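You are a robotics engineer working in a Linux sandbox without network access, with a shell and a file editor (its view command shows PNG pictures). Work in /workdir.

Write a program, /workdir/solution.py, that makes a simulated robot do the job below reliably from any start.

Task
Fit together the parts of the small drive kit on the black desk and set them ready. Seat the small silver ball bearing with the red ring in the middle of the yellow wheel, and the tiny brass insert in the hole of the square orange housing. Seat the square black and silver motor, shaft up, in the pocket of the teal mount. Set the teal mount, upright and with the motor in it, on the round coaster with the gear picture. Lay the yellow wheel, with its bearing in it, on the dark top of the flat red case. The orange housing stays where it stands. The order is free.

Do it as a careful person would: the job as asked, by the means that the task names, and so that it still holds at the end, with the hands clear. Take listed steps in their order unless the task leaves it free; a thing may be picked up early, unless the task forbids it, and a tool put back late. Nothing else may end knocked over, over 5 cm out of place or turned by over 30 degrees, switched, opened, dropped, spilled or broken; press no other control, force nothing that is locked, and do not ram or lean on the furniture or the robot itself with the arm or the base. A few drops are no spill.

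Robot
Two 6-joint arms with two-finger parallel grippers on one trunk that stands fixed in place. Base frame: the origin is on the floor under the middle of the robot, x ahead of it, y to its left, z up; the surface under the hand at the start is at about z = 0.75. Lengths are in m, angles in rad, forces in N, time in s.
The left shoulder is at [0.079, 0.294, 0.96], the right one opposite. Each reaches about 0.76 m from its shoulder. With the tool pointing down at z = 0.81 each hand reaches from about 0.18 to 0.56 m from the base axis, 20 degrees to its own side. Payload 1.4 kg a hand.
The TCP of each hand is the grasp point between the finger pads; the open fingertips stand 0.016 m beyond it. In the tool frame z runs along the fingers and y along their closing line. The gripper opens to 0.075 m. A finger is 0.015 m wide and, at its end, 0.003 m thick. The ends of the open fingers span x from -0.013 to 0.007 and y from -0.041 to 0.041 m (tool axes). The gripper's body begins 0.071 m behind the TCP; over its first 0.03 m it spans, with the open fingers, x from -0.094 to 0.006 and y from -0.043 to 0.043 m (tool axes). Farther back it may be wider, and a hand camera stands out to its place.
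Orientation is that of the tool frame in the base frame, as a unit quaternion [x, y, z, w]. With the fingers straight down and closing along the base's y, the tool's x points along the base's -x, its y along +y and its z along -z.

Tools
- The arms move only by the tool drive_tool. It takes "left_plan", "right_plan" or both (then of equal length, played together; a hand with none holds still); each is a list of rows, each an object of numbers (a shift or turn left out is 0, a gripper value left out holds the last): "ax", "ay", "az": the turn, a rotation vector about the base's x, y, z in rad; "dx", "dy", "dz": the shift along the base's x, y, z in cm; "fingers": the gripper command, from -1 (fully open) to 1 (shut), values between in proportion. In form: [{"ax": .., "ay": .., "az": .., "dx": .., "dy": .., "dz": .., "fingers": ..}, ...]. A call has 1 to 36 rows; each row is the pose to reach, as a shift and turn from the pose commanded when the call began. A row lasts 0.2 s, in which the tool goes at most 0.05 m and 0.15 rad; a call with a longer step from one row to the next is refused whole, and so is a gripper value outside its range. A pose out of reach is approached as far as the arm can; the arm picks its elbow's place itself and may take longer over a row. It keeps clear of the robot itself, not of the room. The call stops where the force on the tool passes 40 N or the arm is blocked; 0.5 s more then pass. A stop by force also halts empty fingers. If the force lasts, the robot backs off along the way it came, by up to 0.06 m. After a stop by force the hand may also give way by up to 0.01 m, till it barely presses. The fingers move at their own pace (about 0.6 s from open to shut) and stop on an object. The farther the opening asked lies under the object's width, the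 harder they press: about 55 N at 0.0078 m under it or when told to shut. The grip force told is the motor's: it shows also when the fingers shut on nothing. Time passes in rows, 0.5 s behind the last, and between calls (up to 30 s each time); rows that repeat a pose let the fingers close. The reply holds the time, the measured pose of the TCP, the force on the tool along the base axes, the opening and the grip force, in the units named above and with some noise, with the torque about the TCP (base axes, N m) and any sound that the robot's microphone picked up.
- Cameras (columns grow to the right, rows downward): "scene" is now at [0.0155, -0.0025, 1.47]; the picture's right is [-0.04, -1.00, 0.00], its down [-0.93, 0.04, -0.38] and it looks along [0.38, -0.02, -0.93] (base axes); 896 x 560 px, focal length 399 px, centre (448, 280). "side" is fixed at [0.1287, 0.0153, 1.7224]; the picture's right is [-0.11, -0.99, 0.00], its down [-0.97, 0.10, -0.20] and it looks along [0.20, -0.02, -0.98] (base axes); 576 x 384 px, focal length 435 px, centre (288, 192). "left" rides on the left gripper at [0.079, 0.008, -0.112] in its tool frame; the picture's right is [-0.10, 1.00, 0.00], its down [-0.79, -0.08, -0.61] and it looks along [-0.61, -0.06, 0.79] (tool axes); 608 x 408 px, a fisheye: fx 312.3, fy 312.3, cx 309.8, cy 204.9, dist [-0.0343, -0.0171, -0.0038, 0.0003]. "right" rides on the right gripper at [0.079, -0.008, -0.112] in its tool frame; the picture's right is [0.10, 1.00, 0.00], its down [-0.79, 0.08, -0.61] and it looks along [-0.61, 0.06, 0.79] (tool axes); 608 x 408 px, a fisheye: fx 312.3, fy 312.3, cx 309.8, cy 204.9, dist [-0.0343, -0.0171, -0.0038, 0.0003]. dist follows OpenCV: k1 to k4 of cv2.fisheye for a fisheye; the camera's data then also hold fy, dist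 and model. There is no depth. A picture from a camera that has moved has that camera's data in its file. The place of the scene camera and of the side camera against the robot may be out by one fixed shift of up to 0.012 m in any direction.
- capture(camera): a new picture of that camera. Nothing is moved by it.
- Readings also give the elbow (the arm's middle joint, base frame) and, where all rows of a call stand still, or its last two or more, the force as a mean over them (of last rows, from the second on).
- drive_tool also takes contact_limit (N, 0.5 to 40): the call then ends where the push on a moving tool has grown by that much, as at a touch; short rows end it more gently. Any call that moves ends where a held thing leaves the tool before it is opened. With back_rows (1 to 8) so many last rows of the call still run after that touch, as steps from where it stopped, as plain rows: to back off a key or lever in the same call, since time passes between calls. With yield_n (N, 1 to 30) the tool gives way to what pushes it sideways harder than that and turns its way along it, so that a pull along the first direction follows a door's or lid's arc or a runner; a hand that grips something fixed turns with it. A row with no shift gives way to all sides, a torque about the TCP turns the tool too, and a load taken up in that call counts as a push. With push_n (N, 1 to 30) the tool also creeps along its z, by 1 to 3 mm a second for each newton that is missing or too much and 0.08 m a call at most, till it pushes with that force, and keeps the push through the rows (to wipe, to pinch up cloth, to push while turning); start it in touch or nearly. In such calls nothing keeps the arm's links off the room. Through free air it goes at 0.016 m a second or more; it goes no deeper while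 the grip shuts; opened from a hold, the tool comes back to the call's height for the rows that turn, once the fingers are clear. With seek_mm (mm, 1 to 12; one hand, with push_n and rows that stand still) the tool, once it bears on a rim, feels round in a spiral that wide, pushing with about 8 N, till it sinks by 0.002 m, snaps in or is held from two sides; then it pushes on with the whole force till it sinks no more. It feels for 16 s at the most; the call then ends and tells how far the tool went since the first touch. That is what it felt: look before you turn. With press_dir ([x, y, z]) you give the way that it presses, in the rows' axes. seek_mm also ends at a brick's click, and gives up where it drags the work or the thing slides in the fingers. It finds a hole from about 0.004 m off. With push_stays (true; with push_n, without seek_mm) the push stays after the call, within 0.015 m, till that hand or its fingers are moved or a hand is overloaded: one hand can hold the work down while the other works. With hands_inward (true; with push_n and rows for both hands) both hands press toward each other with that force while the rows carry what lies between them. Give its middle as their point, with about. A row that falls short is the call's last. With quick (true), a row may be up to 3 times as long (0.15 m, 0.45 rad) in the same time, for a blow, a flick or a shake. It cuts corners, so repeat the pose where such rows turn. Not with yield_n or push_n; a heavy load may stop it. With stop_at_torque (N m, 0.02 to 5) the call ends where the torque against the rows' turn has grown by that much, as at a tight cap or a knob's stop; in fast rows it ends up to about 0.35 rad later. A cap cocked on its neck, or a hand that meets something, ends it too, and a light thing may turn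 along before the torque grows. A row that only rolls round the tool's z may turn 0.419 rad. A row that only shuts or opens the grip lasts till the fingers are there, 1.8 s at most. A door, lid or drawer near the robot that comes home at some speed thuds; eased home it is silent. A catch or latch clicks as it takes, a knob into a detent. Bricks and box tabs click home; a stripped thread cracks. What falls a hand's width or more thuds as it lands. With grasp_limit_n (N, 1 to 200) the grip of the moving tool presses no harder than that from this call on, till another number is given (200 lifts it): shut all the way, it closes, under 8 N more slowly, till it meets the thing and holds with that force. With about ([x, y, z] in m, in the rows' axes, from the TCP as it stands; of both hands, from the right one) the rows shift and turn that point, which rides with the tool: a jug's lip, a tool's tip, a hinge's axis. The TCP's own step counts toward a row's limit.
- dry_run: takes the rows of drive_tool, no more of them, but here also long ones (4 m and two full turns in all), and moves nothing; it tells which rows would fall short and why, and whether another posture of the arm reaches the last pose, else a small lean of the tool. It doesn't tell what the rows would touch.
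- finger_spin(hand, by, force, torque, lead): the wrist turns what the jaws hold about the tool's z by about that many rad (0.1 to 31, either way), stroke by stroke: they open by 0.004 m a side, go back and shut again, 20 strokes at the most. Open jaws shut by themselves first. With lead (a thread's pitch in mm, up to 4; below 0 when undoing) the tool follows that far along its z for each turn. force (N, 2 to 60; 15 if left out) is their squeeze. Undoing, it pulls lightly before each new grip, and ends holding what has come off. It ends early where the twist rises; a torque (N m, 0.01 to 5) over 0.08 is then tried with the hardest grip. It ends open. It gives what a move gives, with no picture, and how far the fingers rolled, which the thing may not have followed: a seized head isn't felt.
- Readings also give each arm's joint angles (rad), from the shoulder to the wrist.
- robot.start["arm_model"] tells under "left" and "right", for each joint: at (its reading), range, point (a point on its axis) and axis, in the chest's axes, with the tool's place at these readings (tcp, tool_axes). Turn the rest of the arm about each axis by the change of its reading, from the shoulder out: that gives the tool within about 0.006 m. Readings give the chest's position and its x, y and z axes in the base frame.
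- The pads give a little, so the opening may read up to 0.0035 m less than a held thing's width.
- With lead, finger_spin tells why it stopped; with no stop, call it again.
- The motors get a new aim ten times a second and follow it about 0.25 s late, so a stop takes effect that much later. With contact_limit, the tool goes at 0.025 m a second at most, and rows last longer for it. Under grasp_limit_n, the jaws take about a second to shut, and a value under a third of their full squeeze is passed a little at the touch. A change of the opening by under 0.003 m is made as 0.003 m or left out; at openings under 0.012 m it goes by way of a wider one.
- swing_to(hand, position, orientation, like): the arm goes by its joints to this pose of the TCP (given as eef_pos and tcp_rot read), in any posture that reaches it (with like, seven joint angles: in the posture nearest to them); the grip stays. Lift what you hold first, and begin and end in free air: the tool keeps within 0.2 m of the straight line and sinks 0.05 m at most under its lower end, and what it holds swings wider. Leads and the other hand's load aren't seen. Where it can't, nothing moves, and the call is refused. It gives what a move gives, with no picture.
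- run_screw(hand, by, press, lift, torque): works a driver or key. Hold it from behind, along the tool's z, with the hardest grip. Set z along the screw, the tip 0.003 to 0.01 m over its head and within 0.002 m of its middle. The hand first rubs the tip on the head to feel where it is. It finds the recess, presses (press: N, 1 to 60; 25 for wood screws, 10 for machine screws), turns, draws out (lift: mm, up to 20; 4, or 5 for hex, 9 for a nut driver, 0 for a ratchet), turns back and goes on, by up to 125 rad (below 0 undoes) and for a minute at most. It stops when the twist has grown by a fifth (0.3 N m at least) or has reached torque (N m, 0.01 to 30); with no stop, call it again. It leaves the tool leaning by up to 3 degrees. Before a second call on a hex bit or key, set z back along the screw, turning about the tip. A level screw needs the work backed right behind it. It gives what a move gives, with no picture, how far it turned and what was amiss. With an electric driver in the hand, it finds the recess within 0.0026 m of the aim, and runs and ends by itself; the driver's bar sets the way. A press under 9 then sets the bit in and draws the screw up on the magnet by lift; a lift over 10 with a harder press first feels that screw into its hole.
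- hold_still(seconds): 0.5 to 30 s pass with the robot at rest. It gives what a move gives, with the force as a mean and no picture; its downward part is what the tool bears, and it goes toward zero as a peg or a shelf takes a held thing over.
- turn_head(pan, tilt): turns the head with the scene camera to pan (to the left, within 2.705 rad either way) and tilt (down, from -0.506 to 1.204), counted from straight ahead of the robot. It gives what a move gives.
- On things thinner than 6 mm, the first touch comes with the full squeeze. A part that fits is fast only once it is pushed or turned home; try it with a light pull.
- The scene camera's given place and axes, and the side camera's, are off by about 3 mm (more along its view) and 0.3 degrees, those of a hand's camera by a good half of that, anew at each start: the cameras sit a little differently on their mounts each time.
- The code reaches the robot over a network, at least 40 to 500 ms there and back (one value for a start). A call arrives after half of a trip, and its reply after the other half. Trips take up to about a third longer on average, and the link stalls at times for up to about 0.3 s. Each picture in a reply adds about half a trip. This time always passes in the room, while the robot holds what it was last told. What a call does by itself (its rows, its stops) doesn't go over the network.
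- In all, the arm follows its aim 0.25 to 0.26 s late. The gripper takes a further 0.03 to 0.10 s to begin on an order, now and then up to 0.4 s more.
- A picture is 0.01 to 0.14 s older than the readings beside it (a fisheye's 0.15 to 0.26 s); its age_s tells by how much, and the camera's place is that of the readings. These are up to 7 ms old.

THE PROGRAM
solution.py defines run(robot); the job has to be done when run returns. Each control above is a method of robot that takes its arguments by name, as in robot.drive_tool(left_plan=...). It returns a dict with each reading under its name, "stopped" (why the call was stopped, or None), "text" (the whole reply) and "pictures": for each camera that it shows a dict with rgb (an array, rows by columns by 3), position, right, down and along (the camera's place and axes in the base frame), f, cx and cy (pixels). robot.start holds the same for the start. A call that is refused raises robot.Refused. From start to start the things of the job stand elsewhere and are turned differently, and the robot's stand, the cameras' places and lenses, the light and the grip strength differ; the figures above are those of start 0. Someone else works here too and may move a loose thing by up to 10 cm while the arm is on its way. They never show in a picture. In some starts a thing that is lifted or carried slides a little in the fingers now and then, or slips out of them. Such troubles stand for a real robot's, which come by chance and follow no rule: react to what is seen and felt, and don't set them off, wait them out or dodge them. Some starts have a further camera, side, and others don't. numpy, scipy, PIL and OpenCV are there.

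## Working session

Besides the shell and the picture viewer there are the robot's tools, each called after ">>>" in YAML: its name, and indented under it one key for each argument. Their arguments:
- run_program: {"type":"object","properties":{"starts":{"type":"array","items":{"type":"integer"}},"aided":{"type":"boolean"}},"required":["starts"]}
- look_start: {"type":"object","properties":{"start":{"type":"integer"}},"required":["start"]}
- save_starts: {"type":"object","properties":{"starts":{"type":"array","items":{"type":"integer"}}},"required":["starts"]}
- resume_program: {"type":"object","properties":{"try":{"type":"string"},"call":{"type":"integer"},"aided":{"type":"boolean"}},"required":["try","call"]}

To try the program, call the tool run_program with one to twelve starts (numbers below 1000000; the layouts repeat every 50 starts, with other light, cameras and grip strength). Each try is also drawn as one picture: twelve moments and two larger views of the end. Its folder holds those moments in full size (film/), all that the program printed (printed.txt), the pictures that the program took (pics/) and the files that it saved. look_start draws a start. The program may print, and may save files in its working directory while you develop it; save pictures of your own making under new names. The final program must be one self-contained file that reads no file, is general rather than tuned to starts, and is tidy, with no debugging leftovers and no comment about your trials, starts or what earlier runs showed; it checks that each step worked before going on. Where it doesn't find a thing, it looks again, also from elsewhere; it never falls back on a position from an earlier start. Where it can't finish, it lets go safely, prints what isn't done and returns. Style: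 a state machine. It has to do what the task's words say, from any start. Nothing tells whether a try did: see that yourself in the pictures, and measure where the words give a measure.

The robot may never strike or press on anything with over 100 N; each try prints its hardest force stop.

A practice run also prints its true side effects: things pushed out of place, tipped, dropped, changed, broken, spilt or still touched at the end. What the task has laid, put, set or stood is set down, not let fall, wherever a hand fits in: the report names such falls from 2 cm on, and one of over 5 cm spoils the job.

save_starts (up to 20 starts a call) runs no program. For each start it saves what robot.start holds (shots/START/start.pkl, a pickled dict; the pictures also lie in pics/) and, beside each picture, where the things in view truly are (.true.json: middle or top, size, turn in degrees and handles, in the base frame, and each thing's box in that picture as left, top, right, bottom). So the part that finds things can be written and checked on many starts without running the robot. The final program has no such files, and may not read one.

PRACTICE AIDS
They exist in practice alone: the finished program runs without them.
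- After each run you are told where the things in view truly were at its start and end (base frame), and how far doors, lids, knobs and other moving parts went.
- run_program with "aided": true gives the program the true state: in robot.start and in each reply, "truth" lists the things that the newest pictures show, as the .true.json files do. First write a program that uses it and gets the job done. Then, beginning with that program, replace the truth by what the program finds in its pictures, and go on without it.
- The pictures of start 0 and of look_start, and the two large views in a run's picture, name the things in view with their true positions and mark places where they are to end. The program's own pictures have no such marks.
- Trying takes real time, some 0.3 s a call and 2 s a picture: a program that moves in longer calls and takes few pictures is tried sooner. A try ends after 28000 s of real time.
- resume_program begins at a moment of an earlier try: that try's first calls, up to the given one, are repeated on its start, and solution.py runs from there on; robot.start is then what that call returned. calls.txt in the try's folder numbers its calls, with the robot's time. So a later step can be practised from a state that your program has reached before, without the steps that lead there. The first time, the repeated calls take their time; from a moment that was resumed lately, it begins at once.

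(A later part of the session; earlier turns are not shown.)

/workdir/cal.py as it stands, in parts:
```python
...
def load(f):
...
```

```bash
cd /workdir && cat src/f_plan.py src/g_job.py; cat build.py devtail.py
```

```text
# ------------------------------------------------------------------------------ planning

Plan = namedtuple("Plan", "cost side tilt pick place")


class Planner:
    """Chooses hands, tilts, headings and ways that are in reach and clear of everything."""

    TILTS = np.radians([0, 8, 15, 20, 25, 30, 34, 38, -10, -20])
    HEADINGS = np.radians(np.arange(-180, 180, 15))
    PLATE_FRONT, PLATE_TOP = 0.16, 0.93
    HEADROOM = DESK + 0.08

    def __init__(self, world):
        self.world = world
        self.back = math.inf

    def grasp(self, side, foot, heading, tilt, tips):
        """Tool poses that grip an upright part with the lowest fingertip corner tips over its foot."""
        axes = tool_axes(heading, tilt)
        tip = foot + UP * (tips + TIP_HALF * abs(math.sin(tilt)))
        return frame(axes, tip - axes @ (TIP + self.world.arms[side].finger_shift))

    def clearance(self, side, q, poses, opening, but, load=None):
        """The least gap between the hand with its load and the things, the desk and the robot."""
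        arm = self.world.arms[side]
        points = mapped(poses, both_fingers(FINGER_SKIN, opening) + arm.finger_shift)
        if load is not None:
            points = np.concatenate([points, load], 1)
        balls = np.concatenate([mapped(poses, HAND_BALLS[:, :3]), arm.forward(q)[2][:, 3:5]], 1)
        radii = np.r_[HAND_BALLS[:, 3], 0.05, 0.04]
        x, z = balls[..., 0], balls[..., 2]
        room = np.minimum.reduce([z - DESK, np.maximum(x - self.PLATE_FRONT, z - self.PLATE_TOP),
                                  np.maximum(self.back - x, self.HEADROOM - z)])
        gap = (room - radii).min(1)
        points, radii = np.concatenate([points, balls], 1), np.r_[np.zeros(points.shape[1]), radii]
        for solid, pose in self.world.solids(but):
            gap = np.minimum(gap, (solid.distance(pose, points) - radii).min(1))
        return gap

    def costs(self, side, poses, opening, but, load=None):
        """How awkward each pose is; inf where it is out of reach or in collision."""
        arm = self.world.arms[side]
        q, miss = self.world.joints(side, poses)
        margin = np.minimum(q - arm.low, arm.high - q).min(1)
        gap = self.clearance(side, q, poses, opening, but, load)
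        cost = (10 * np.maximum(0, 0.15 - margin) + 100 * np.maximum(0, 12 * MM - gap)
                + 0.05 * q[:, 5] ** 2 + 0.3 * np.maximum(0, 1 - q[:, 2]) ** 2)
        return np.where((miss < 0.5 * MM) & (margin > 0.02) & (gap > 1.5 * MM), cost, np.inf)

    def pick_costs(self, side, part, headings, tilt):
        grip, foot = GRIPS[part], self.world.pose(part)[:3, 3]
        poses = self.grasp(side, foot, headings, tilt, grip.tips)
        return np.maximum(*(self.costs(side, shifted(poses, rise * UP), approach_opening(part), ())
                            for rise in (0, 35 * MM)))

    def place_costs(self, side, step, headings, tilt, twist):
        """twist is the part's yaw less the hand's heading."""
        grip, host = GRIPS[step.part], self.world.pose(step.host)[:3, 3]
        but, costs = self.world.family(step.part) + [step.host], []
        for height in (release_height(step), step.mouth + 15 * MM):
            foot = host + UP * height
            load = mapped(upright(foot, headings + twist), SHAPES[step.part].base)
            costs.append(self.costs(side, self.grasp(side, foot, headings, tilt, grip.tips),
                                    release_opening(step.part), but, load))
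        return np.maximum(*costs)

    def place_headings(self, step, twist):
        if step.seat < step.mouth and SHAPES[step.part].period:
            return yaw_of(self.world.pose(step.host)) - twist + np.arange(4) * math.pi / 2
        return self.HEADINGS

    def plan(self, step):
        """The least awkward way to do a step, or None."""
        yaw, best = yaw_of(self.world.pose(step.part)), Plan(math.inf, *[None] * 4)
        picks = yaw + np.arange(4) * math.pi / 2 if SHAPES[step.part].period else self.HEADINGS
        for tilt in self.TILTS:
            for side in SIDES:
                if abs(tilt) >= best.cost:
                    continue
                pick_costs = self.pick_costs(side, step.part, picks, tilt)
                for k in np.argsort(pick_costs)[:2 if SHAPES[step.part].period else 1]:
                    if pick_costs[k] + abs(tilt) < best.cost:
                        places = self.place_headings(step, yaw - picks[k])
                        costs = self.place_costs(side, step, places, tilt, yaw - picks[k]) + pick_costs[k] + abs(tilt)
                        if costs.min() < best.cost:
                            best = Plan(costs.min(), side, tilt, picks[k], places[costs.argmin()])
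        return best if best.side else None

    def route(self, side, part, goal):
        """A low, clear way for the held part to the tool pose goal, as a list of corners, or None."""
        arm, start = self.world.arms[side], self.world.pose(side)
        load, but = mapped(self.world.relative(part, side), SHAPES[part].base), self.world.family(part)
        across = np.cross(UP, (goal - start)[:3, 3])
        across /= np.linalg.norm(across) + 1e-9
        swing = wrapped(yaw_of(goal) - yaw_of(start))
        if abs(swing) > 1.5 and swing * (self.world.joints(side, goal)[0][5] - arm.q[5]) < 0:
            swing -= math.copysign(2 * math.pi, swing)
        for rise in np.array([0, 8, 16, 30, 45]) * MM:
            end = shifted(goal, rise * UP)
            begin = shifted(start, (end - start)[2, 3] * UP)
            for aside in (0, 0.05, -0.05, 0.1, -0.1):
                middle = frame(turn(swing / 2 * UP) @ begin[:3, :3], (begin + end)[:3, 3] / 2 + aside * across)
                poses = np.vstack([between(begin, middle, 14), between(middle, end, 14)])
                q, miss = self.world.joints(side, poses)
                gap = self.clearance(side, q, poses, arm.opening, but, mapped(poses, load))
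                if miss.max() < 3 * MM and gap.min() > 7 * MM:
                    return [begin, middle, end]
        return None


def approach_opening(part):
    return min(OPEN, GRIPS[part].width + 20 * MM)


def release_opening(part):
    return GRIPS[part].width + 12 * MM


def release_height(step):
    """The height of the part's foot in its host when it is seated or the fingertips are down."""
    return max(step.seat, step.mouth - GRIPS[step.part].tips)


# ------------------------------------------------------------------------------- the job

class Job:
    """The state machine. Each state is a method that returns the next state."""

    PARK = {"left": (0.25, 0.42, 0.98), "right": (0.25, -0.42, 0.98)}
    WORK_CENTRE, WORK_REACH = (0.45, 0.0), 0.36
    FOUND = (4 * MM, 4 * MM, 0, 0, 0, 0.08)
    TRIES = 8

    def __init__(self, robot):
        self.robot = robot
        self.arms = {side: Arm(robot, side) for side in SIDES}
        self.world = World(self.arms)
        self.planner = Planner(self.world)
        self.todo = list(STEPS)
        self.tries = {step: 0 for step in STEPS}
        self.step = self.plan = self.arm = self.view = None
        self.parked = set()

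    def run(self):
        state = self.begin
        while state:
            try:
                state = state()
            except Stopped:
                state = self.recover

    # Seeing.

    def look(self, camera=None, picture=None):
        """Takes in a picture; tells for each thing in plain view whether it is where it was."""
        camera = camera or self.arm.side
        self.view = View(camera, picture or self.robot.capture(camera=camera)["pictures"][camera])
        if camera in SIDES:
            self.view.opening = self.arms[camera].opening
            if len(self.world.family(camera)) == 1:
                self.arms[camera].find_fingers(self.view)
        for name in self.world.local:
            self.world.loosen(name, (0.1 * MM, 0.1 * MM, 0, 0, 0, 0.002))
        return self.world.observe(self.view)

    def find(self, name, centre, reach):
        """Searches the last picture for a thing standing on the desk."""
        pose = self.world.search(self.view, name, centre, reach)
        if pose is not None:
            self.world.put(name, pose, self.FOUND)
        return pose is not None

    def held(self):
        return self.world.parent.get(self.step.part) == self.arm.side

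    # Moving.

    def hand(self):
        return self.world.pose(self.arm.side)

    def travel(self, arm, goal, opening=None):
        """A free move above all the things, straight in the joints."""
        target = self.world.joints(arm.side, goal)[0]
        count = 3 + math.ceil(np.abs(target - arm.q).max() / 0.09)
        share = (1 - np.cos(np.arange(1, count + 1) / count * math.pi)) / 2
        arm.follow(arm.q + share[:, None] * (target - arm.q), opening)
        self.parked.discard(arm.side)

    def glide(self, *corners, pace=15 * MM):
        """A move along straight lines that starts and ends gently."""
        corners = [self.hand(), *corners]
        lengths = [np.linalg.norm((b - a)[:3, 3]) + 0.15 * np.linalg.norm(turn_between(a, b)) for a, b in zip(corners, corners[1:])]
        poses = np.vstack([between(a, b, 1 + int(length / (0.5 * MM))) for a, b, length in zip(corners, corners[1:], lengths)])
        count = 2 + math.ceil(sum(lengths) / pace)
        share = (1 - np.cos(np.arange(1, count + 1) / count * math.pi)) / 2
        path = self.world.joints(self.arm.side, poses[np.rint(share * (len(poses) - 1)).astype(int)], self.arm.q)[0]
        self.arm.follow(path)

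    def off(self, goal):
        """How far the fingertips are from those of a goal: sideways, in height and in angle."""
        hand = self.hand()
        error = mapped(goal, TIP)[0] - mapped(hand, TIP)[0]
        return np.hypot(*error[:2]), abs(error[2]), np.linalg.norm(turn_between(hand, goal))

    def steer(self, goal, play):
        """Brings the fingertips to a goal, correcting by the readings."""
        arm = self.arm
        target = self.world.joints(arm.side, goal, arm.q)[0]
        goal = self.world.hand(arm.side, target)
        for _ in range(6):
            aside, height, angle = self.off(goal)
            if aside < play and height < max(play, 0.6 * MM) and angle < 0.025:
                return
            if max(aside, height) > 8 * MM or angle > 0.1:
                self.glide(goal)
            else:
                step = arm.trim(target) - arm.q
                if not step.any():
                    return
                arm.follow([arm.q + 0.6 * step, arm.q + step])

    def rise(self, height):
        """Goes straight up until the fingertips are that high over the desk."""
        hand = self.hand()
        lack = DESK + height - mapped(hand, TIP)[0, 2]
        if lack > 0:
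            self.glide(shifted(hand, lack * UP))

    def park(self):
        for side in set(SIDES) - self.parked:
            self.arm = self.arms[side]
            self.rise(85 * MM)
            self.travel(self.arm, frame(tool_axes(0, 0), self.PARK[side]))
            self.parked.add(side)

    def over_part(self, height):
        """The pose that grips the part, raised by height."""
        part, heading = self.world.pose(self.step.part), self.plan.pick
        if SHAPES[self.step.part].period:
            heading += wrapped(yaw_of(part) - heading, math.pi / 2)
        return self.planner.grasp(self.arm.side, part[:3, 3] + height * UP, heading, self.plan.tilt, GRIPS[self.step.part].tips)

    def over_host(self, height):
        """The tool pose that holds the part upright with its foot that high in the host."""
        step, host = self.step, self.world.pose(self.step.host)
        yaw = self.plan.place + yaw_of(self.world.pose(step.part)) - yaw_of(self.hand())
        if step.seat < step.mouth and SHAPES[step.part].period:
            yaw += wrapped(yaw_of(host) - yaw, math.pi / 2)
        return upright(host[:3, 3] + height * UP, yaw) @ self.world.relative(self.arm.side, step.part)

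    # States.

    def begin(self):
        self.robot.turn_head(pan=0.0, tilt=1.05)
        return self.survey

    def survey(self):
        """With the hands out of the way, finds whatever is new or has been moved."""
        self.park()
        sight = self.look("scene")
        loose = [name for name in SHAPES if not sight.get(name) and self.world.parent.get(name) is None]
        for name in loose:
            self.world.local.pop(name, None)
        found = [self.find(name, self.WORK_CENTRE, self.WORK_REACH) for name in loose]
        if any(found):
            self.world.observe(self.view)
        if not all(found):
            return self.give_up
        if self.planner.back == math.inf:
            self.planner.back = max(self.world.pose(name)[0, 3] for name in SHAPES) + 0.045
            for side in SIDES:
                self.look(side, self.robot.start["pictures"][side])
        return self.choose

    def choose(self):
        """Takes the first step whose turn has come and that a hand can do."""
        if not self.todo:
            return self.finish
        for step in self.todo:
            if self.tries[step] < self.TRIES and all(other.host != step.part for other in self.todo):
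                self.step, self.plan = step, self.planner.plan(step)
                if self.plan:
                    self.tries[step] += 1
                    self.arm = self.arms[self.plan.side]
                    return self.approach
        return self.give_up

    def approach(self):
        """Comes down on the part, picture by picture."""
        part, grip = self.step.part, GRIPS[self.step.part]
        self.travel(self.arm, self.over_part(85 * MM - grip.tips), approach_opening(part))
        top = SHAPES[part].top - grip.tips
        for height, play in ((top + 30 * MM, 3 * MM), (top + 5 * MM, 1 * MM), (0, 0.6 * MM)):
            if not self.look().get(part):
                return self.survey
            self.steer(self.over_part(height), play)
        for _ in range(3):
            if not self.look().get(part):
                return self.survey
            aside, height, _ = self.off(self.over_part(0))
            if aside < 1.2 * MM and height < 0.8 * MM:
                break
            self.steer(self.over_part(0), 0.6 * MM)
        return self.grasp

    def grasp(self):
        """Shuts the fingers and notes how the part sits in them."""
        part, arm = self.step.part, self.arm
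        arm.grip(0)
        if not -4.5 * MM < arm.opening - GRIPS[part].width < 2 * MM:
            arm.grip(approach_opening(part))
            return self.survey
        self.world.loosen(part, (1 * MM, 1 * MM, 0, 0, 0, 0.03))
        self.look()
        self.world.attach(part, arm.side)
        self.world.loosen(part, [0.15 * MM] * 3 + [0.01] * 3)
        arm.load = sum(GRIPS[name].weight for name in self.world.family(part))
        return self.carry

    def carry(self):
        step = self.step
        self.glide(shifted(self.hand(), 14 * MM * UP), pace=6 * MM)
        self.look()
        route = self.planner.route(self.arm.side, step.part, self.over_host(step.mouth + 13 * MM))
        if route is None:
            return self.give_up
        self.steer(route[0], 2 * MM)
        self.glide(*route[1:])
        return self.align

    def align(self):
        step = self.step
        for gap, play in ((8 * MM, 1 * MM), (3 * MM, step.play)):
            if not self.look().get(step.host):
                return self.give_up
            self.steer(self.over_host(step.mouth + gap), play)
        for _ in range(5):
            self.look()
            goal = self.over_host(step.mouth + 2.5 * MM)
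            if self.off(goal)[0] < 1.2 * step.play:
                break
            self.steer(goal, 0.8 * step.play)
        return self.lower

    def lower(self):
        step, arm = self.step, self.arm
        hand, goal = self.hand(), self.over_host(release_height(step))
        down = shifted(hand, (goal - hand)[2, 3] * UP)
        count = 2 + int((hand - goal)[2, 3] / (2 * MM))
        path = self.world.joints(arm.side, between(hand, down, count), arm.q)[0]
        arm.follow(path, free=False)
        self.look()
        arm.follow([path[-1]] * 2, push=[1 + arm.load / 2, 2 + arm.load], free=False)
        self.look()
        return self.release

    def release(self):
        step, arm = self.step, self.arm
        arm.load = 0.0
        arm.follow([arm.q] * 3, release_opening(step.part), free=False)
        local = self.world.relative(step.part, step.host)
        self.world.put(step.part, upright([*local[:2, 3], step.seat], yaw_of(local)),
                       (0.7 * MM, 0.7 * MM, 2 * MM, 0.03, 0.03, 0.03), step.host)
        self.glide(shifted(self.hand(), 20 * MM * UP), pace=8 * MM)
        self.look()
        self.todo.remove(step)
        return self.survey

    def recover(self):
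        return self.give_up

    def give_up(self):
        for step in self.todo:
            print(f"Not done: the {step.part} is not on or in the {step.host}.")
        return None

    def finish(self):
        print("The kit is fitted together and set ready.")
        return None


def run(robot):
    Job(robot).run()
import glob,sys
s=''.join(open(f).read() for f in sorted(glob.glob('src/[a-z]_*.py'))).rstrip()+'\n'
open('prog.py','w').write(s)
if 'final' not in sys.argv: s+='\n\n'+open('devtail.py').read()
open('solution.py' if len(sys.argv)>1 else '/dev/null','w').write(s)
import pickle as _pk, traceback as _tb, time as _time
_run = run
class _Rec:
    def __init__(s, robot):
        s._r = robot; s.start = robot.start; s.Refused = robot.Refused; s._log = [('start', {}, s._strip(robot.start))]
    def _strip(s, o):
        o = dict(o)
        if o.get('pictures'): o['pictures'] = {c: dict(p, rgb=cv2.imencode('.png', p['rgb'])[1]) for c, p in o['pictures'].items()}
        return o
    def __getattr__(s, n):
        def f(**kw):
            try: o = getattr(s._r, n)(**kw)
            except s._r.Refused as e:
                s._log.append((n, kw, {'refused': str(e)})); raise
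            s._log.append((n, kw, s._strip(o))); return o
        return f
def run(robot):
    r = _Rec(robot)
    try: _run(r)
    except Exception: _tb.print_exc()
    finally: _pk.dump(r._log, open('log.pkl', 'wb'))
```

```bash
cd /workdir && for f in joints.py j2.py dev.py replay.py show.py e3.py; do echo "#### $f"; cat $f; done; ls runs/007_start0 runs/006_start0 runs/004_start0 | head -60
```

```text
#### joints.py
import pickle,sys; from prog import *
np.set_printoptions(precision=1,suppress=True,linewidth=220)
class R: pass
def moves(d):
    L=pickle.load(open(d+'/log.pkl','rb')); r=R(); r.start=dict(L[0][2]); r.start['pictures']={c:dict(p,rgb=np.zeros((4,4,3))) for c,p in r.start['pictures'].items()}
    A={s:Arm(r,s) for s in SIDES}; out=[]
    for k,(n,kw,o) in enumerate(L):
        if n!='drive_tool' or 'refused' in o: continue
        for s in SIDES:
            if s+'_plan' not in kw: continue
            a=A[s]; rows=kw[s+'_plan']; P=np.array([frame(turn([r.get(x,0) for x in('ax','ay','az')])@a.aim[:3,:3],a.aim[:3,3]+np.array([r.get(x,0) for x in('dx','dy','dz')])/100) for r in rows])
            qc=a.inverse(np.vstack([a.aim[None],P]),start=a.q)[0]; q0=a.q; a.read(o); a.aim=P[-1]
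            out.append(dict(k=k,s=s,qc=qc,q0=q0,q=a.q,raw=np.array(o[s+'_joint angles'])[a.JOINTS],o=o,F=o[s+'_wrist_force']))
    return out
if __name__=='__main__':
    for m in moves(sys.argv[1]):
        if int(sys.argv[2])<=m['k']<=int(sys.argv[3]):
            print(f"{m['k']:3d}",' | '.join('%6.1f %6.1f %5.1f'%((m['qc'][-1,j]-m['qc'][0,j])*1e3,(m['q'][j]-m['q0'][j])*1e3,(m['qc'][-1,j]-m['q'][j])*1e3) for j in range(5)))
#### j2.py
from joints import *
np.set_printoptions(precision=2,suppress=True,linewidth=220)
for d,a,b in (('runs/007_start0',7,28),('runs/007_start0',33,56),('runs/007_start0',63,95),('runs/007_start6',7,30)):
    M=[m for m in moves(d) if a<=m['k']<=b and m['s']=='left']
    L=pickle.load(open(d+'/log.pkl','rb')); r=R(); r.start=dict(L[0][2]); r.start['pictures']={c:dict(p,rgb=np.zeros((4,4,3))) for c,p in r.start['pictures'].items()}; A=Arm(r,'left')
    X=[];T=[];E=[];F=[]
    for m in M:
        P,J,_=A.forward(m['q']); f=np.r_[m['F'],m['o']['left_moment']]; X.append(m['qc'][-1]-m['q']); T.append(-J.T@f); F.append(-f); E.append(J@X[-1])
    X=np.array(X);T=np.array(T);E=np.array(E);F=np.array(F); X1=np.c_[X,np.ones(len(X))]
    K=np.linalg.lstsq(X1,T,rcond=None)[0]; print(d,a,len(X),'q',M[0]['q']); print(K.T.round(1)); print('res',(T-X1@K).std(0),'tau sd',T.std(0),'range',T.min(0),T.max(0))
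#### dev.py
import pickle
class Dev:
    def __init__(s,robot):
        s.robot=robot; r=s.r=robot.start
        s.cmd={h:[np.array(r[h+'_eef_pos']),Rot.from_quat(r[h+'_tcp_rot']).as_matrix()] for h in ('left','right')}
        s.K={h:Kin(r,h) for h in s.cmd}
        s.log=[dict(kind='start',o=r)]
        s.T={t['name']:t for t in r.get('truth',[])}
    def go(s,h,p,R=None,f=None,hold=1,tag='',step=0.03,**kw):
        p=np.array(p,float)
        if R is None: R=s.cmd[h][1]
        q,e=s.K[h].ik(p,R)
        if e>1e-4 or q[2]<0.35: print('unreachable',h,p); return None
        d=p-s.cmd[h][0]; w=logr(R@s.cmd[h][1].T)
        n=max(1,math.ceil(np.linalg.norm(d)/step),math.ceil(np.linalg.norm(w)/0.12))
        rows=[]
        for k in list(range(1,n+1))+[n]*hold:
            t=k/n
            row=dict(dx=d[0]*t*100,dy=d[1]*t*100,dz=d[2]*t*100,ax=w[0]*t,ay=w[1]*t,az=w[2]*t)
            if f is not None: row['fingers']=f
            rows.append(row)
        o=s.r=s.robot.drive_tool(**{h+'_plan':rows},**kw)
        s.cmd[h]=[p,R]
        if o['stopped']: print('STOP',o['stopped'])
        s.log.append(dict(kind='go',h=h,p=p,R=R,o=o,tag=tag))
        return o
    def cap(s,c,tag=''):
        o=s.robot.capture(camera=c); s.log.append(dict(kind='cap',c=c,o=o,r=s.r,tag=tag))
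        for t in o.get('truth',[]): s.T[t['name']]=t
        return o
    def save(s): pickle.dump(s.log,open('log.pkl','wb'))
#### replay.py
"""replay.py RUNDIR [verbosity] [from call] [to call]: replays a logged run through the run's own solution.py (or --new: prog.py)"""
import sys,pickle,cv2,numpy as np,types,time
np.set_printoptions(precision=1,suppress=True,linewidth=220)
TN={'wheel':'idler wheel','housing':'sensor housing','mount':'motor mount','coaster':'coaster','case':'memory card case','bearing':'ball bearing','insert':'threaded insert','motor':'stepper motor'}
class End(BaseException): pass
class Fake:
    class Refused(Exception): pass
    def __init__(s,d):
        s.log=pickle.load(open(d+'/log.pkl','rb')); s.k=0; s.truth={}; s.start=s.un(s.log[0][2]); s.last=s.start; s.stop=10**9; s.hook=None
    def un(s,o):
        o=dict(o)
        if o.get('pictures'): o['pictures']={c:dict(p,rgb=cv2.imdecode(p['rgb'],1)) for c,p in o['pictures'].items()}
        for t in o.get('truth',[]): s.truth[t['name']]=t
        return o
    def __getattr__(s,n):
        def f(**kw):
            s.k+=1
            if s.k>=len(s.log) or s.k>s.stop: raise End()
            m,_,o=s.log[s.k]
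            if m!=n: print('DIVERGED',s.k,m,n); raise End()
            if 'refused' in o: print('REFUSED',o['refused']); raise s.Refused(o['refused'])
            if n!='capture': s.last=o
            if o.get('stopped'): print('   STOPPED',s.k,o['stopped'])
            return s.un(o)
        return f
def module(d,new=False):
    src=open('prog.py' if new else d+'/solution.py').read().split('import pickle as _pk')[0]
    M=types.ModuleType('M'); sys.modules['M']=M; exec(compile(src,'prog.py' if new else d+'/solution.py','exec'),M.__dict__); return M
def overlay(M,W,v,z=2):
    im=cv2.resize(v.rgb[...,::-1].astype(np.uint8),None,fx=z,fy=z,interpolation=cv2.INTER_CUBIC)
    for n in W.local:
        o=W.outline(v,n,W.pose(n),W.solids([n]))
        if len(o.index)<2: continue
        off,st=v.edges(M.SHAPES[n],o,2)
        for u,a,b in zip(o.pixels,off,st): cv2.circle(im,tuple(np.rint(((u+.5)*z-.5)*8).astype(int)),9,(0,255,0) if b>0 and abs(a)<.8 else (255,0,255),-1,cv2.LINE_AA,3)
    return im
def replay(d,verb=1,a=0,b=10**9,new=False,onlook=None):
    M=module(d,new); F=Fake(d); F.stop=b; J=M.Job(F); W=J.world
    def say(l,*x):
        if verb>=l and F.k>=a: print(*x)
    import inspect,re
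    src=open('prog.py' if new else d+'/solution.py').read(); states=re.findall(r'    def (\w+)\(self\)',src.split('# States.')[1].split('\ndef run')[0])
    for n in states:
        def wrap(n,f):
            def g():
                say(0,f'[{F.k} t={F.last["clock"]:.0f}] {n}',J.step.part if J.step else '',(J.plan.side,*np.degrees([J.plan.tilt,J.plan.pick,J.plan.place]).round().tolist(),round(float(J.plan.cost),2)) if n=='approach' else '')
                return f()
            g.__name__=n
            return g
        setattr(J,n,wrap(n,getattr(J,n)))
    look=J.look
    def lk(*x,**k):
        s=look(*x,**k); t=f'   {F.k} {J.view.camera[:5]} '+' '.join((n[:3] if ok else '!'+n[:3].upper()) for n,ok in s.items())
        if J.step and J.view.camera in M.SIDES and J.step.part in W.local and J.step.host in W.local:
            p,h=J.step.part,J.step.host; sd=J.view.camera; H=W.pose(sd); tip=M.mapped(H,M.TIP+J.arms[sd].finger_shift)[0]
            Rh=M.turn(M.yaw_of(H)*M.UP)
            if W.parent[p]==sd or W.parent[p]==h:
                L=W.relative(p,sd); P=W.pose(p); t+=f' | part-host {(P[:3,3]-W.pose(h)[:3,3])@Rh*1000} lean {np.degrees(P[:3,2]@Rh)[:2]}'
                if W.parent[p]==sd: t+=f' inhand {(L[:3,3]-J.arms[sd].finger_shift)*1000} w {J.arms[sd].opening*1000:.1f}'
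                if TN[p] in F.truth and TN[h] in F.truth: t+=f' TRUE {(np.array(F.truth[TN[p]]["centre"])-[*F.truth[TN[h]]["centre"][:2],.75])@Rh*1000}'
            else: t+=f' | tip-part {(tip-W.pose(p)[:3,3])@Rh*1000} fs {J.arms[sd].finger_shift*1000}'
        say(1,t)
        if onlook and F.k>=a: onlook(M,J,F,s)
        return s
    J.look=lk
    for arm in J.arms.values():
        def wrap(arm,f):
            def g(path,*x,**k):
                p0=arm.forward(arm.q)[0]; f(path,*x,**k); e=arm.forward(arm.q)[0]; g=arm.forward(np.array(path[-1]))[0]
                say(2,f'      {F.k} mv{len(path)} d{(g-p0)[:3,3]*1000} err{(M.mapped(e,M.TIP)-M.mapped(g,M.TIP))[0]*1000} dq{(np.array(path[-1])-arm.q)*1000} F{np.array(F.last.get(arm.side+"_mean force",[0]))}'+('' if k.get('free',True) else ' contact'))
            return g
        arm.follow=wrap(arm,arm.follow)
    try: J.run()
    except End: pass
    return M,J,F
if __name__=='__main__':
    A=[x for x in sys.argv[1:] if x!='--new']
    replay(A[0],*map(int,A[1:]),new='--new' in sys.argv)
#### show.py
"""show.py RUNDIR calls,.. [radius] [--new] [--raw]: crops round the fingertips with the fitted model"""
import sys; from replay import *; from z import *
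A=[x for x in sys.argv[1:] if not x.startswith('--')]
ks=[int(x) for x in A[1].split(',')]; r=int(A[2]) if len(A)>2 else 70; ims={}
def on(M,J,F,s):
    if F.k in ks:
        v=J.view; z=1 if r==0 else 3
        im=overlay(M,J.world,v,z) if '--raw' not in sys.argv else cv2.resize(v.rgb[...,::-1].astype(np.uint8),None,fx=z,fy=z,interpolation=cv2.INTER_CUBIC)
        if r:
            c=v.project(M.mapped(J.world.pose(v.camera),M.TIP)[0])*z; im=cv2.copyMakeBorder(im,600,600,600,600,0); x,y=int(c[0])+600,int(c[1])+600
            im=cv2.resize(im[y-r*z:y+r*z,x-r*z:x+r*z],(450,450),interpolation=cv2.INTER_AREA)
        else: im=cv2.resize(im,(608,408))
        cv2.putText(im,str(F.k),(4,18),0,.6,(255,255,255),1); ims[F.k]=im
replay(A[0],-1,0,max(ks),'--new' in sys.argv,on)
grid(list(ims.values()),min(len(ims),4 if r else 3),'v/a.png')
#### e3.py
def run(robot):
    D=Dev(robot)
    D.go('right',[0.25,-0.42,0.98],tool(0,0))
    for p0,R0 in ((np.array([0.33,0.10,0.775]),tool(-0.4,0)),(np.array([0.47,0.05,0.775]),tool(-0.5,0.35))):
        D.go('left',p0+[0,0,.06],R0,f=1); D.go('left',p0,R0,step=.01); D.cap('left','press')
        for dz in (-4,-8,-12,-16,-22,-30,-38,-46):
            o=D.go('left',p0+[0,0,dz/1000],R0,hold=3,tag='press')
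            if dz in (-16,-46): D.cap('left','press')
            if o['stopped']: break
        for d in ((8,0),(-8,0),(0,8),(0,-8)):
            o=D.go('left',p0+[d[0]/1000,d[1]/1000,-.035],R0,hold=3,tag='press')
        for w in ((.05,0,0),(0,.05,0),(0,-.05,0),(-.05,0,0)):
            o=D.go('left',p0+[0,0,-.035],rotv(w)@R0,hold=3,tag='press')
        D.go('left',p0+[0,0,.06],R0)
    D.go('left',[0.25,0.42,0.98],tool(0,0))
    D.save()
runs/004_start0:
calls.txt
film
film.png
log.pkl
pics
printed.txt
solution.py

runs/006_start0:
calls.txt
film
film.png
log.pkl
pics
printed.txt
solution.py

runs/007_start0:
calls.txt
film
film.png
log.pkl
pics
printed.txt
solution.py
```

```bash
cd /workdir && export OMP_NUM_THREADS=1 OPENBLAS_NUM_THREADS=1 && timeout 300 python joints.py runs/007_start0 3 60; timeout 100 python - <<'E'
import pickle
L=pickle.load(open('runs/007_start0/log.pkl','rb'))
for k in (12,13,14): print(L[k][0],L[k][1]); print(L[k][2].get('text'))
E
```

```text
  3 -1054.1 -1048.0  -6.2 | -376.5 -366.3 -10.2 |  377.5  366.0  11.5 |    5.4    8.9  -3.5 |   11.2   18.0  -6.8
  5 1275.3 1267.5   3.9 | 1153.1 1129.8  13.3 | -1195.3 -1181.1  -8.1 |   73.3   72.2   3.2 |  -53.5  -60.0  -4.4
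  7  -14.0   -4.7  -5.4 |   24.0   18.5  18.9 |  133.9  131.6  -5.8 | -151.3 -148.8   0.8 |    0.0    1.9  -6.3
  9   -5.8   -6.9  -4.4 |   30.6   29.9  19.6 |   40.8   37.2  -2.2 |  -73.4  -72.4  -0.2 |   -2.2   -1.3  -7.1
 10    0.0    0.1  -4.5 |    2.7    0.1  22.3 |    0.0    9.5 -11.7 |   -0.0   -7.6   7.4 |   -3.1   -0.0 -10.2
 11   -0.0   -1.4  -3.1 |    0.0    2.4  19.9 |   -6.6   -2.9 -15.4 |    3.1    3.2   7.3 |   -2.4   -5.2  -7.4
 12    0.0    0.4  -3.5 |    0.0    2.1  17.8 |   -5.9   -4.3 -17.0 |    4.8    3.5   8.6 |   -1.8   -0.1  -9.0
 13    0.0   -1.3  -2.2 |  -25.5    0.3  -8.0 |    0.0  -27.0  10.0 |   -0.0   18.8 -10.2 |    0.0   -5.3  -3.7
 14    0.0   -0.5  -1.7 |   -2.3   -0.8  -9.4 |   11.9   11.6  10.3 |   -6.5  -13.3  -3.4 |    7.4    3.2   0.5
 16    8.7    4.8   2.3 |   36.9   14.3  13.2 |   29.6   33.9   5.9 |  -33.3  -36.0  -0.7 |    5.8    2.1   4.2
 17   -0.0    1.8   0.5 |  -31.2   -0.7 -17.3 |   -0.0   -2.2   8.2 |    0.0    7.2  -7.9 |    5.0    5.1   4.1
 18    0.0   -0.9   1.4 |   -3.7   -1.4 -19.6 |    0.0    2.1   6.1 |    2.1   -2.3  -3.5 |    4.6   -0.4   9.1
 19    0.0    1.9  -0.5 |   -3.8   -2.6 -20.8 |    0.0   -0.0   6.2 |   -3.6   -2.7  -4.4 |    1.9    7.0   4.0
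 20    0.0   -0.2  -0.3 |   -0.0   -4.7 -16.1 |  -19.4  -12.2  -1.1 |   -0.0   -7.5   3.1 |    0.0    2.1   1.9
 21    0.0   -3.6   3.2 |   29.1    1.6  11.3 |   22.7   22.6  -1.0 |    9.2   13.0  -0.8 |  -10.3   -4.8  -3.6
 23   -0.0    3.1   0.1 |    2.7    6.9   7.2 |  -21.7  -19.1  -3.6 |  -10.3   -7.0  -4.0 |  -11.6   -7.0  -8.2
 24    0.0   -0.0   0.1 |  -32.2  -10.9 -14.1 |   11.6   10.5  -2.5 |    8.5   -2.6   7.0 |   16.2    5.0   3.0
 25    0.0    0.9  -0.8 |   32.5    1.6  16.8 |  -12.7   -5.8  -9.5 |    4.3    7.6   3.8 |  -12.4   -3.3  -6.0
 26    0.0   -1.4   0.6 |    4.4    7.0  14.1 |    0.0   -0.9  -8.6 |   -9.2   -1.9  -3.6 |   14.4    2.8   5.6
 28    0.0   -0.0   0.7 |    0.0    9.4   4.7 |    0.0  -14.8   6.2 |    0.0    4.7  -8.3 |    0.0    0.7   4.9
 30    0.0   -0.5   1.2 |  -36.0  -17.4 -13.9 |  -37.3  -14.7 -16.5 |   51.6   37.2   6.0 |    0.0   -0.5   5.4
 32    0.0   -0.4   1.6 |  -23.5  -25.5 -11.9 |  -50.5  -50.1 -16.8 |   75.0   73.7   7.3 |    0.0    0.1   5.2
 33 -481.5 -473.9  -6.0 | -312.3 -308.2 -16.0 |  603.3  580.5   5.9 | -290.5 -280.0  -3.2 |    1.2    6.9  -0.4
 35   -0.0   -1.7  -4.3 |   35.7    3.6  16.1 |   25.9   31.4   0.4 |  -26.6  -30.4   0.6 |  -11.3   -3.1  -8.6
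 37   -0.0   -1.0  -3.3 |   10.2    8.3  18.0 |    6.4    6.6   0.2 |  -12.9  -12.6   0.4 |    0.0   -1.6  -7.0
 38   11.0    5.5   2.2 |   -0.0    9.7   8.3 |    0.0   -1.7   2.0 |   -0.0    6.8  -6.5 |   13.4    2.8   3.6
 39   -0.0    0.5   1.7 |  -28.2   -2.4 -17.5 |    0.0   -2.0   3.9 |    1.1    3.3  -8.6 |    1.9   -0.2   5.6
 40    0.0   -0.6   2.3 |   -4.0   -1.5 -20.0 |   -1.0   -0.2   3.1 |   -7.7   -4.9 -11.4 |    3.1    2.2   6.6
 41    0.0    1.9   0.4 |   -2.7  -10.0 -12.7 |    2.2    4.6   0.8 |   -3.7  -14.0  -1.1 |    0.0    4.1   2.5
 42   -0.0   -1.1   1.5 |   35.1    3.2  19.2 |    0.0    3.9  -3.2 |   15.1    6.4   7.6 |    0.0   -0.4   2.9
 44    0.0    0.3   1.2 |    3.8   15.7   7.3 |  -14.9  -15.7  -2.3 |    1.6   14.8  -5.6 |  -16.8   -8.3  -5.6
 45   -0.0    0.7   0.5 |  -36.8   -8.5 -21.0 |   18.4    7.4   8.8 |  -15.4  -17.4  -3.6 |   -0.0   -2.3  -3.3
 46    0.0   -0.4   0.9 |   -2.5   -4.9 -18.5 |    2.5    4.3   7.0 |    7.5    5.6  -1.7 |   13.9    5.2   5.4
 47   -0.0    0.9  -0.1 |    0.0   -3.1 -15.5 |   -0.0    2.3   4.7 |   -5.3   -5.4  -1.6 |  -12.9   -1.5  -6.0
 48    0.0   -1.6   1.5 |   29.4    1.9  12.0 |  -11.6   -2.0  -4.9 |    7.3    5.4   0.3 |   14.0    0.9   7.1
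 49    0.0    1.4   0.1 |    1.7    6.1   7.6 |    0.0   -5.1   0.3 |   -6.2    0.9  -6.7 |  -14.1   -0.7  -6.3
 51    2.0    0.3   1.9 |   11.7    2.0  17.3 |   13.7    2.5  11.5 |  -17.6  -13.1 -11.2 |   12.6    3.8   2.6
 53   -0.0   -0.3   2.2 |    9.3   -0.8  27.4 |    4.4    2.1  13.8 |   -7.0   -2.5 -15.7 |    2.7   -0.7   6.0
 55    0.0    1.6   0.6 |  -46.7   -2.6 -16.7 |  -18.4   -0.8  -3.8 |   14.8    2.2  -3.1 |    0.3    4.1   2.2
 56   -0.0   -0.5   1.2 |  -34.6  -31.0 -20.3 |  -28.2  -30.6  -1.4 |   61.4   57.6   0.8 |   -0.0    1.3   0.9
 58   -0.0    1.6  -0.4 |  -47.1  -53.7 -13.6 |  -71.0  -61.7 -10.7 |  117.3  116.4   1.7 |   -0.0   -0.3   1.2
 59 -791.5 -788.6  -3.3 | -789.5 -800.0  -3.1 |  578.2  566.8   0.7 |  236.1  231.9   5.9 |  -15.9   -6.7  -8.0
drive_tool {'left_plan': [{'dx': 0.008665148702458048, 'dy': -0.03738129833120718, 'dz': 0.08083044076204748, 'ax': -0.0013478528646457362, 'ay': 0.0003880012771332634, 'az': 4.393479958200926e-05}, {'dx': 0.01898328055760512, 'dy': -0.060122004552883024, 'dz': 0.14113285279058196, 'ax': -0.0020617221868277002, 'ay': 0.0004286034676036883, 'az': 6.265500043137559e-05}, {'dx': 0.01898328055760512, 'dy': -0.060122004552883024, 'dz': 0.14113285279058196, 'ax': -0.0020617221868277002, 'ay': 0.0004286034676037022, 'az': 6.265500043137545e-05}]}
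clock: 23.4
left_eef_pos: [0.3854, -0.0239, 0.7824]
left_tcp_rot: [0.474, 0.88, -0.024, -0.021]
left_wrist_force: [-4.3, 4.1, 0.0]
left_moment: [-0.01, -0.06, -0.06]
left_gripper_width: 0.0293
left_grasp_force: 0.0
left_joint angles: [0.782, 1.147, 0.0, 0.853, 1.168, 1.513, -0.206]
left_elbow: [0.2449, 0.116, 1.069]
right_eef_pos: [0.2482, -0.4204, 0.9812]
right_tcp_rot: [0.002, 1.0, -0.003, -0.004]
right_wrist_force: [2.1, 0.3, 1.3]
right_moment: [-0.05, -0.01, -0.06]
right_gripper_width: 0.075
right_grasp_force: 0.2
right_joint angles: [-0.473, -0.037, 0.0, 1.859, 1.323, 1.581, -0.468]
right_elbow: [0.0691, -0.305, 1.2239]
left joints allow a turn about the tool's z of: [1.92, -2.269]
chest position: [0.0001, 0.0002, 0.96]
chest axes: [[1.0, 0.0, 0.0], [0.0, 1.0, 0.0], [0.0, 0.0, 1.0]]
head pan, tilt: [-0.002, 1.049]
drive_tool {'left_plan': [{'dx': 0.30340984883127087, 'dy': -0.29941886504875337, 'dz': 1.066333136648434, 'ax': -0.01698629507001475, 'ay': -0.017212707083627155, 'az': -4.0417575308050274e-17}, {'dx': 0.3190077922801515, 'dy': -0.3148116367157047, 'dz': 1.1232440227976093, 'ax': -0.01788832418912245, 'ay': -0.018126759438428827, 'az': 1.6432860180681839e-16}, {'dx': 0.3190077922801515, 'dy': -0.3148116367157047, 'dz': 1.1232440227976093, 'ax': -0.017888324189122458, 'ay': -0.018126759438428834, 'az': 1.6465389762035876e-16}]}
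clock: 24.6
left_eef_pos: [0.3874, -0.0263, 0.7886]
left_tcp_rot: [0.473, 0.88, -0.028, -0.017]
left_wrist_force: [-3.4, 2.6, 0.3]
left_moment: [0.02, -0.04, -0.04]
left_gripper_width: 0.0293
left_grasp_force: 0.1
left_joint angles: [0.78, 1.147, 0.0, 0.826, 1.187, 1.508, -0.206]
left_elbow: [0.245, 0.117, 1.0691]
right_eef_pos: [0.2479, -0.4204, 0.9811]
right_tcp_rot: [0.002, 1.0, -0.003, -0.004]
right_wrist_force: [2.0, -0.4, 0.8]
right_moment: [-0.04, -0.03, -0.06]
right_gripper_width: 0.075
right_grasp_force: 0.2
right_joint angles: [-0.473, -0.037, 0.0, 1.859, 1.323, 1.581, -0.468]
right_elbow: [0.0691, -0.305, 1.2239]
left joints allow a turn about the tool's z of: [1.92, -2.269]
chest position: [0.0001, 0.0002, 0.96]
chest axes: [[1.0, 0.0, 0.0], [0.0, 1.0, 0.0], [0.0, 0.0, 1.0]]
head pan, tilt: [-0.002, 1.049]
drive_tool {'left_plan': [{'dx': 0.046684437365168696, 'dy': 0.1049476485378037, 'dz': 0.019761330172896052, 'ax': 0.005377777871966179, 'ay': -0.003742602191058554, 'az': -6.41226140684448e-05}, {'dx': -0.014230258682856878, 'dy': 0.1868504563246845, 'dz': -0.17279205972520195, 'ax': 0.007463595867582457, 'ay': -0.002955094988376447, 'az': -8.085699054989027e-05}, {'dx': -0.014230258682856878, 'dy': 0.1868504563246845, 'dz': -0.17279205972520195, 'ax': 0.007463595867582457, 'ay': -0.002955094988376447, 'az': -8.085699054989027e-05}]}
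clock: 25.8
left_eef_pos: [0.388, -0.0258, 0.786]
left_tcp_rot: [0.473, 0.881, -0.026, -0.016]
left_wrist_force: [3.3, -4.1, 0.4]
left_moment: [-0.01, 0.04, 0.01]
left_gripper_width: 0.0293
left_grasp_force: 0.0
left_joint angles: [0.78, 1.145, 0.0, 0.838, 1.175, 1.511, -0.206]
left_elbow: [0.245, 0.117, 1.0691]
right_eef_pos: [0.2479, -0.4204, 0.9811]
right_tcp_rot: [0.002, 1.0, -0.003, -0.004]
right_wrist_force: [2.2, -0.5, 1.4]
right_moment: [-0.01, 0.01, -0.04]
right_gripper_width: 0.075
right_grasp_force: 0.0
right_joint angles: [-0.473, -0.037, 0.0, 1.859, 1.323, 1.581, -0.469]
right_elbow: [0.0691, -0.305, 1.2239]
left joints allow a turn about the tool's z of: [1.92, -2.269]
chest position: [0.0001, 0.0002, 0.96]
chest axes: [[1.0, 0.0, 0.0], [0.0, 1.0, 0.0], [0.0, 0.0, 1.0]]
head pan, tilt: [-0.002, 1.049]
```

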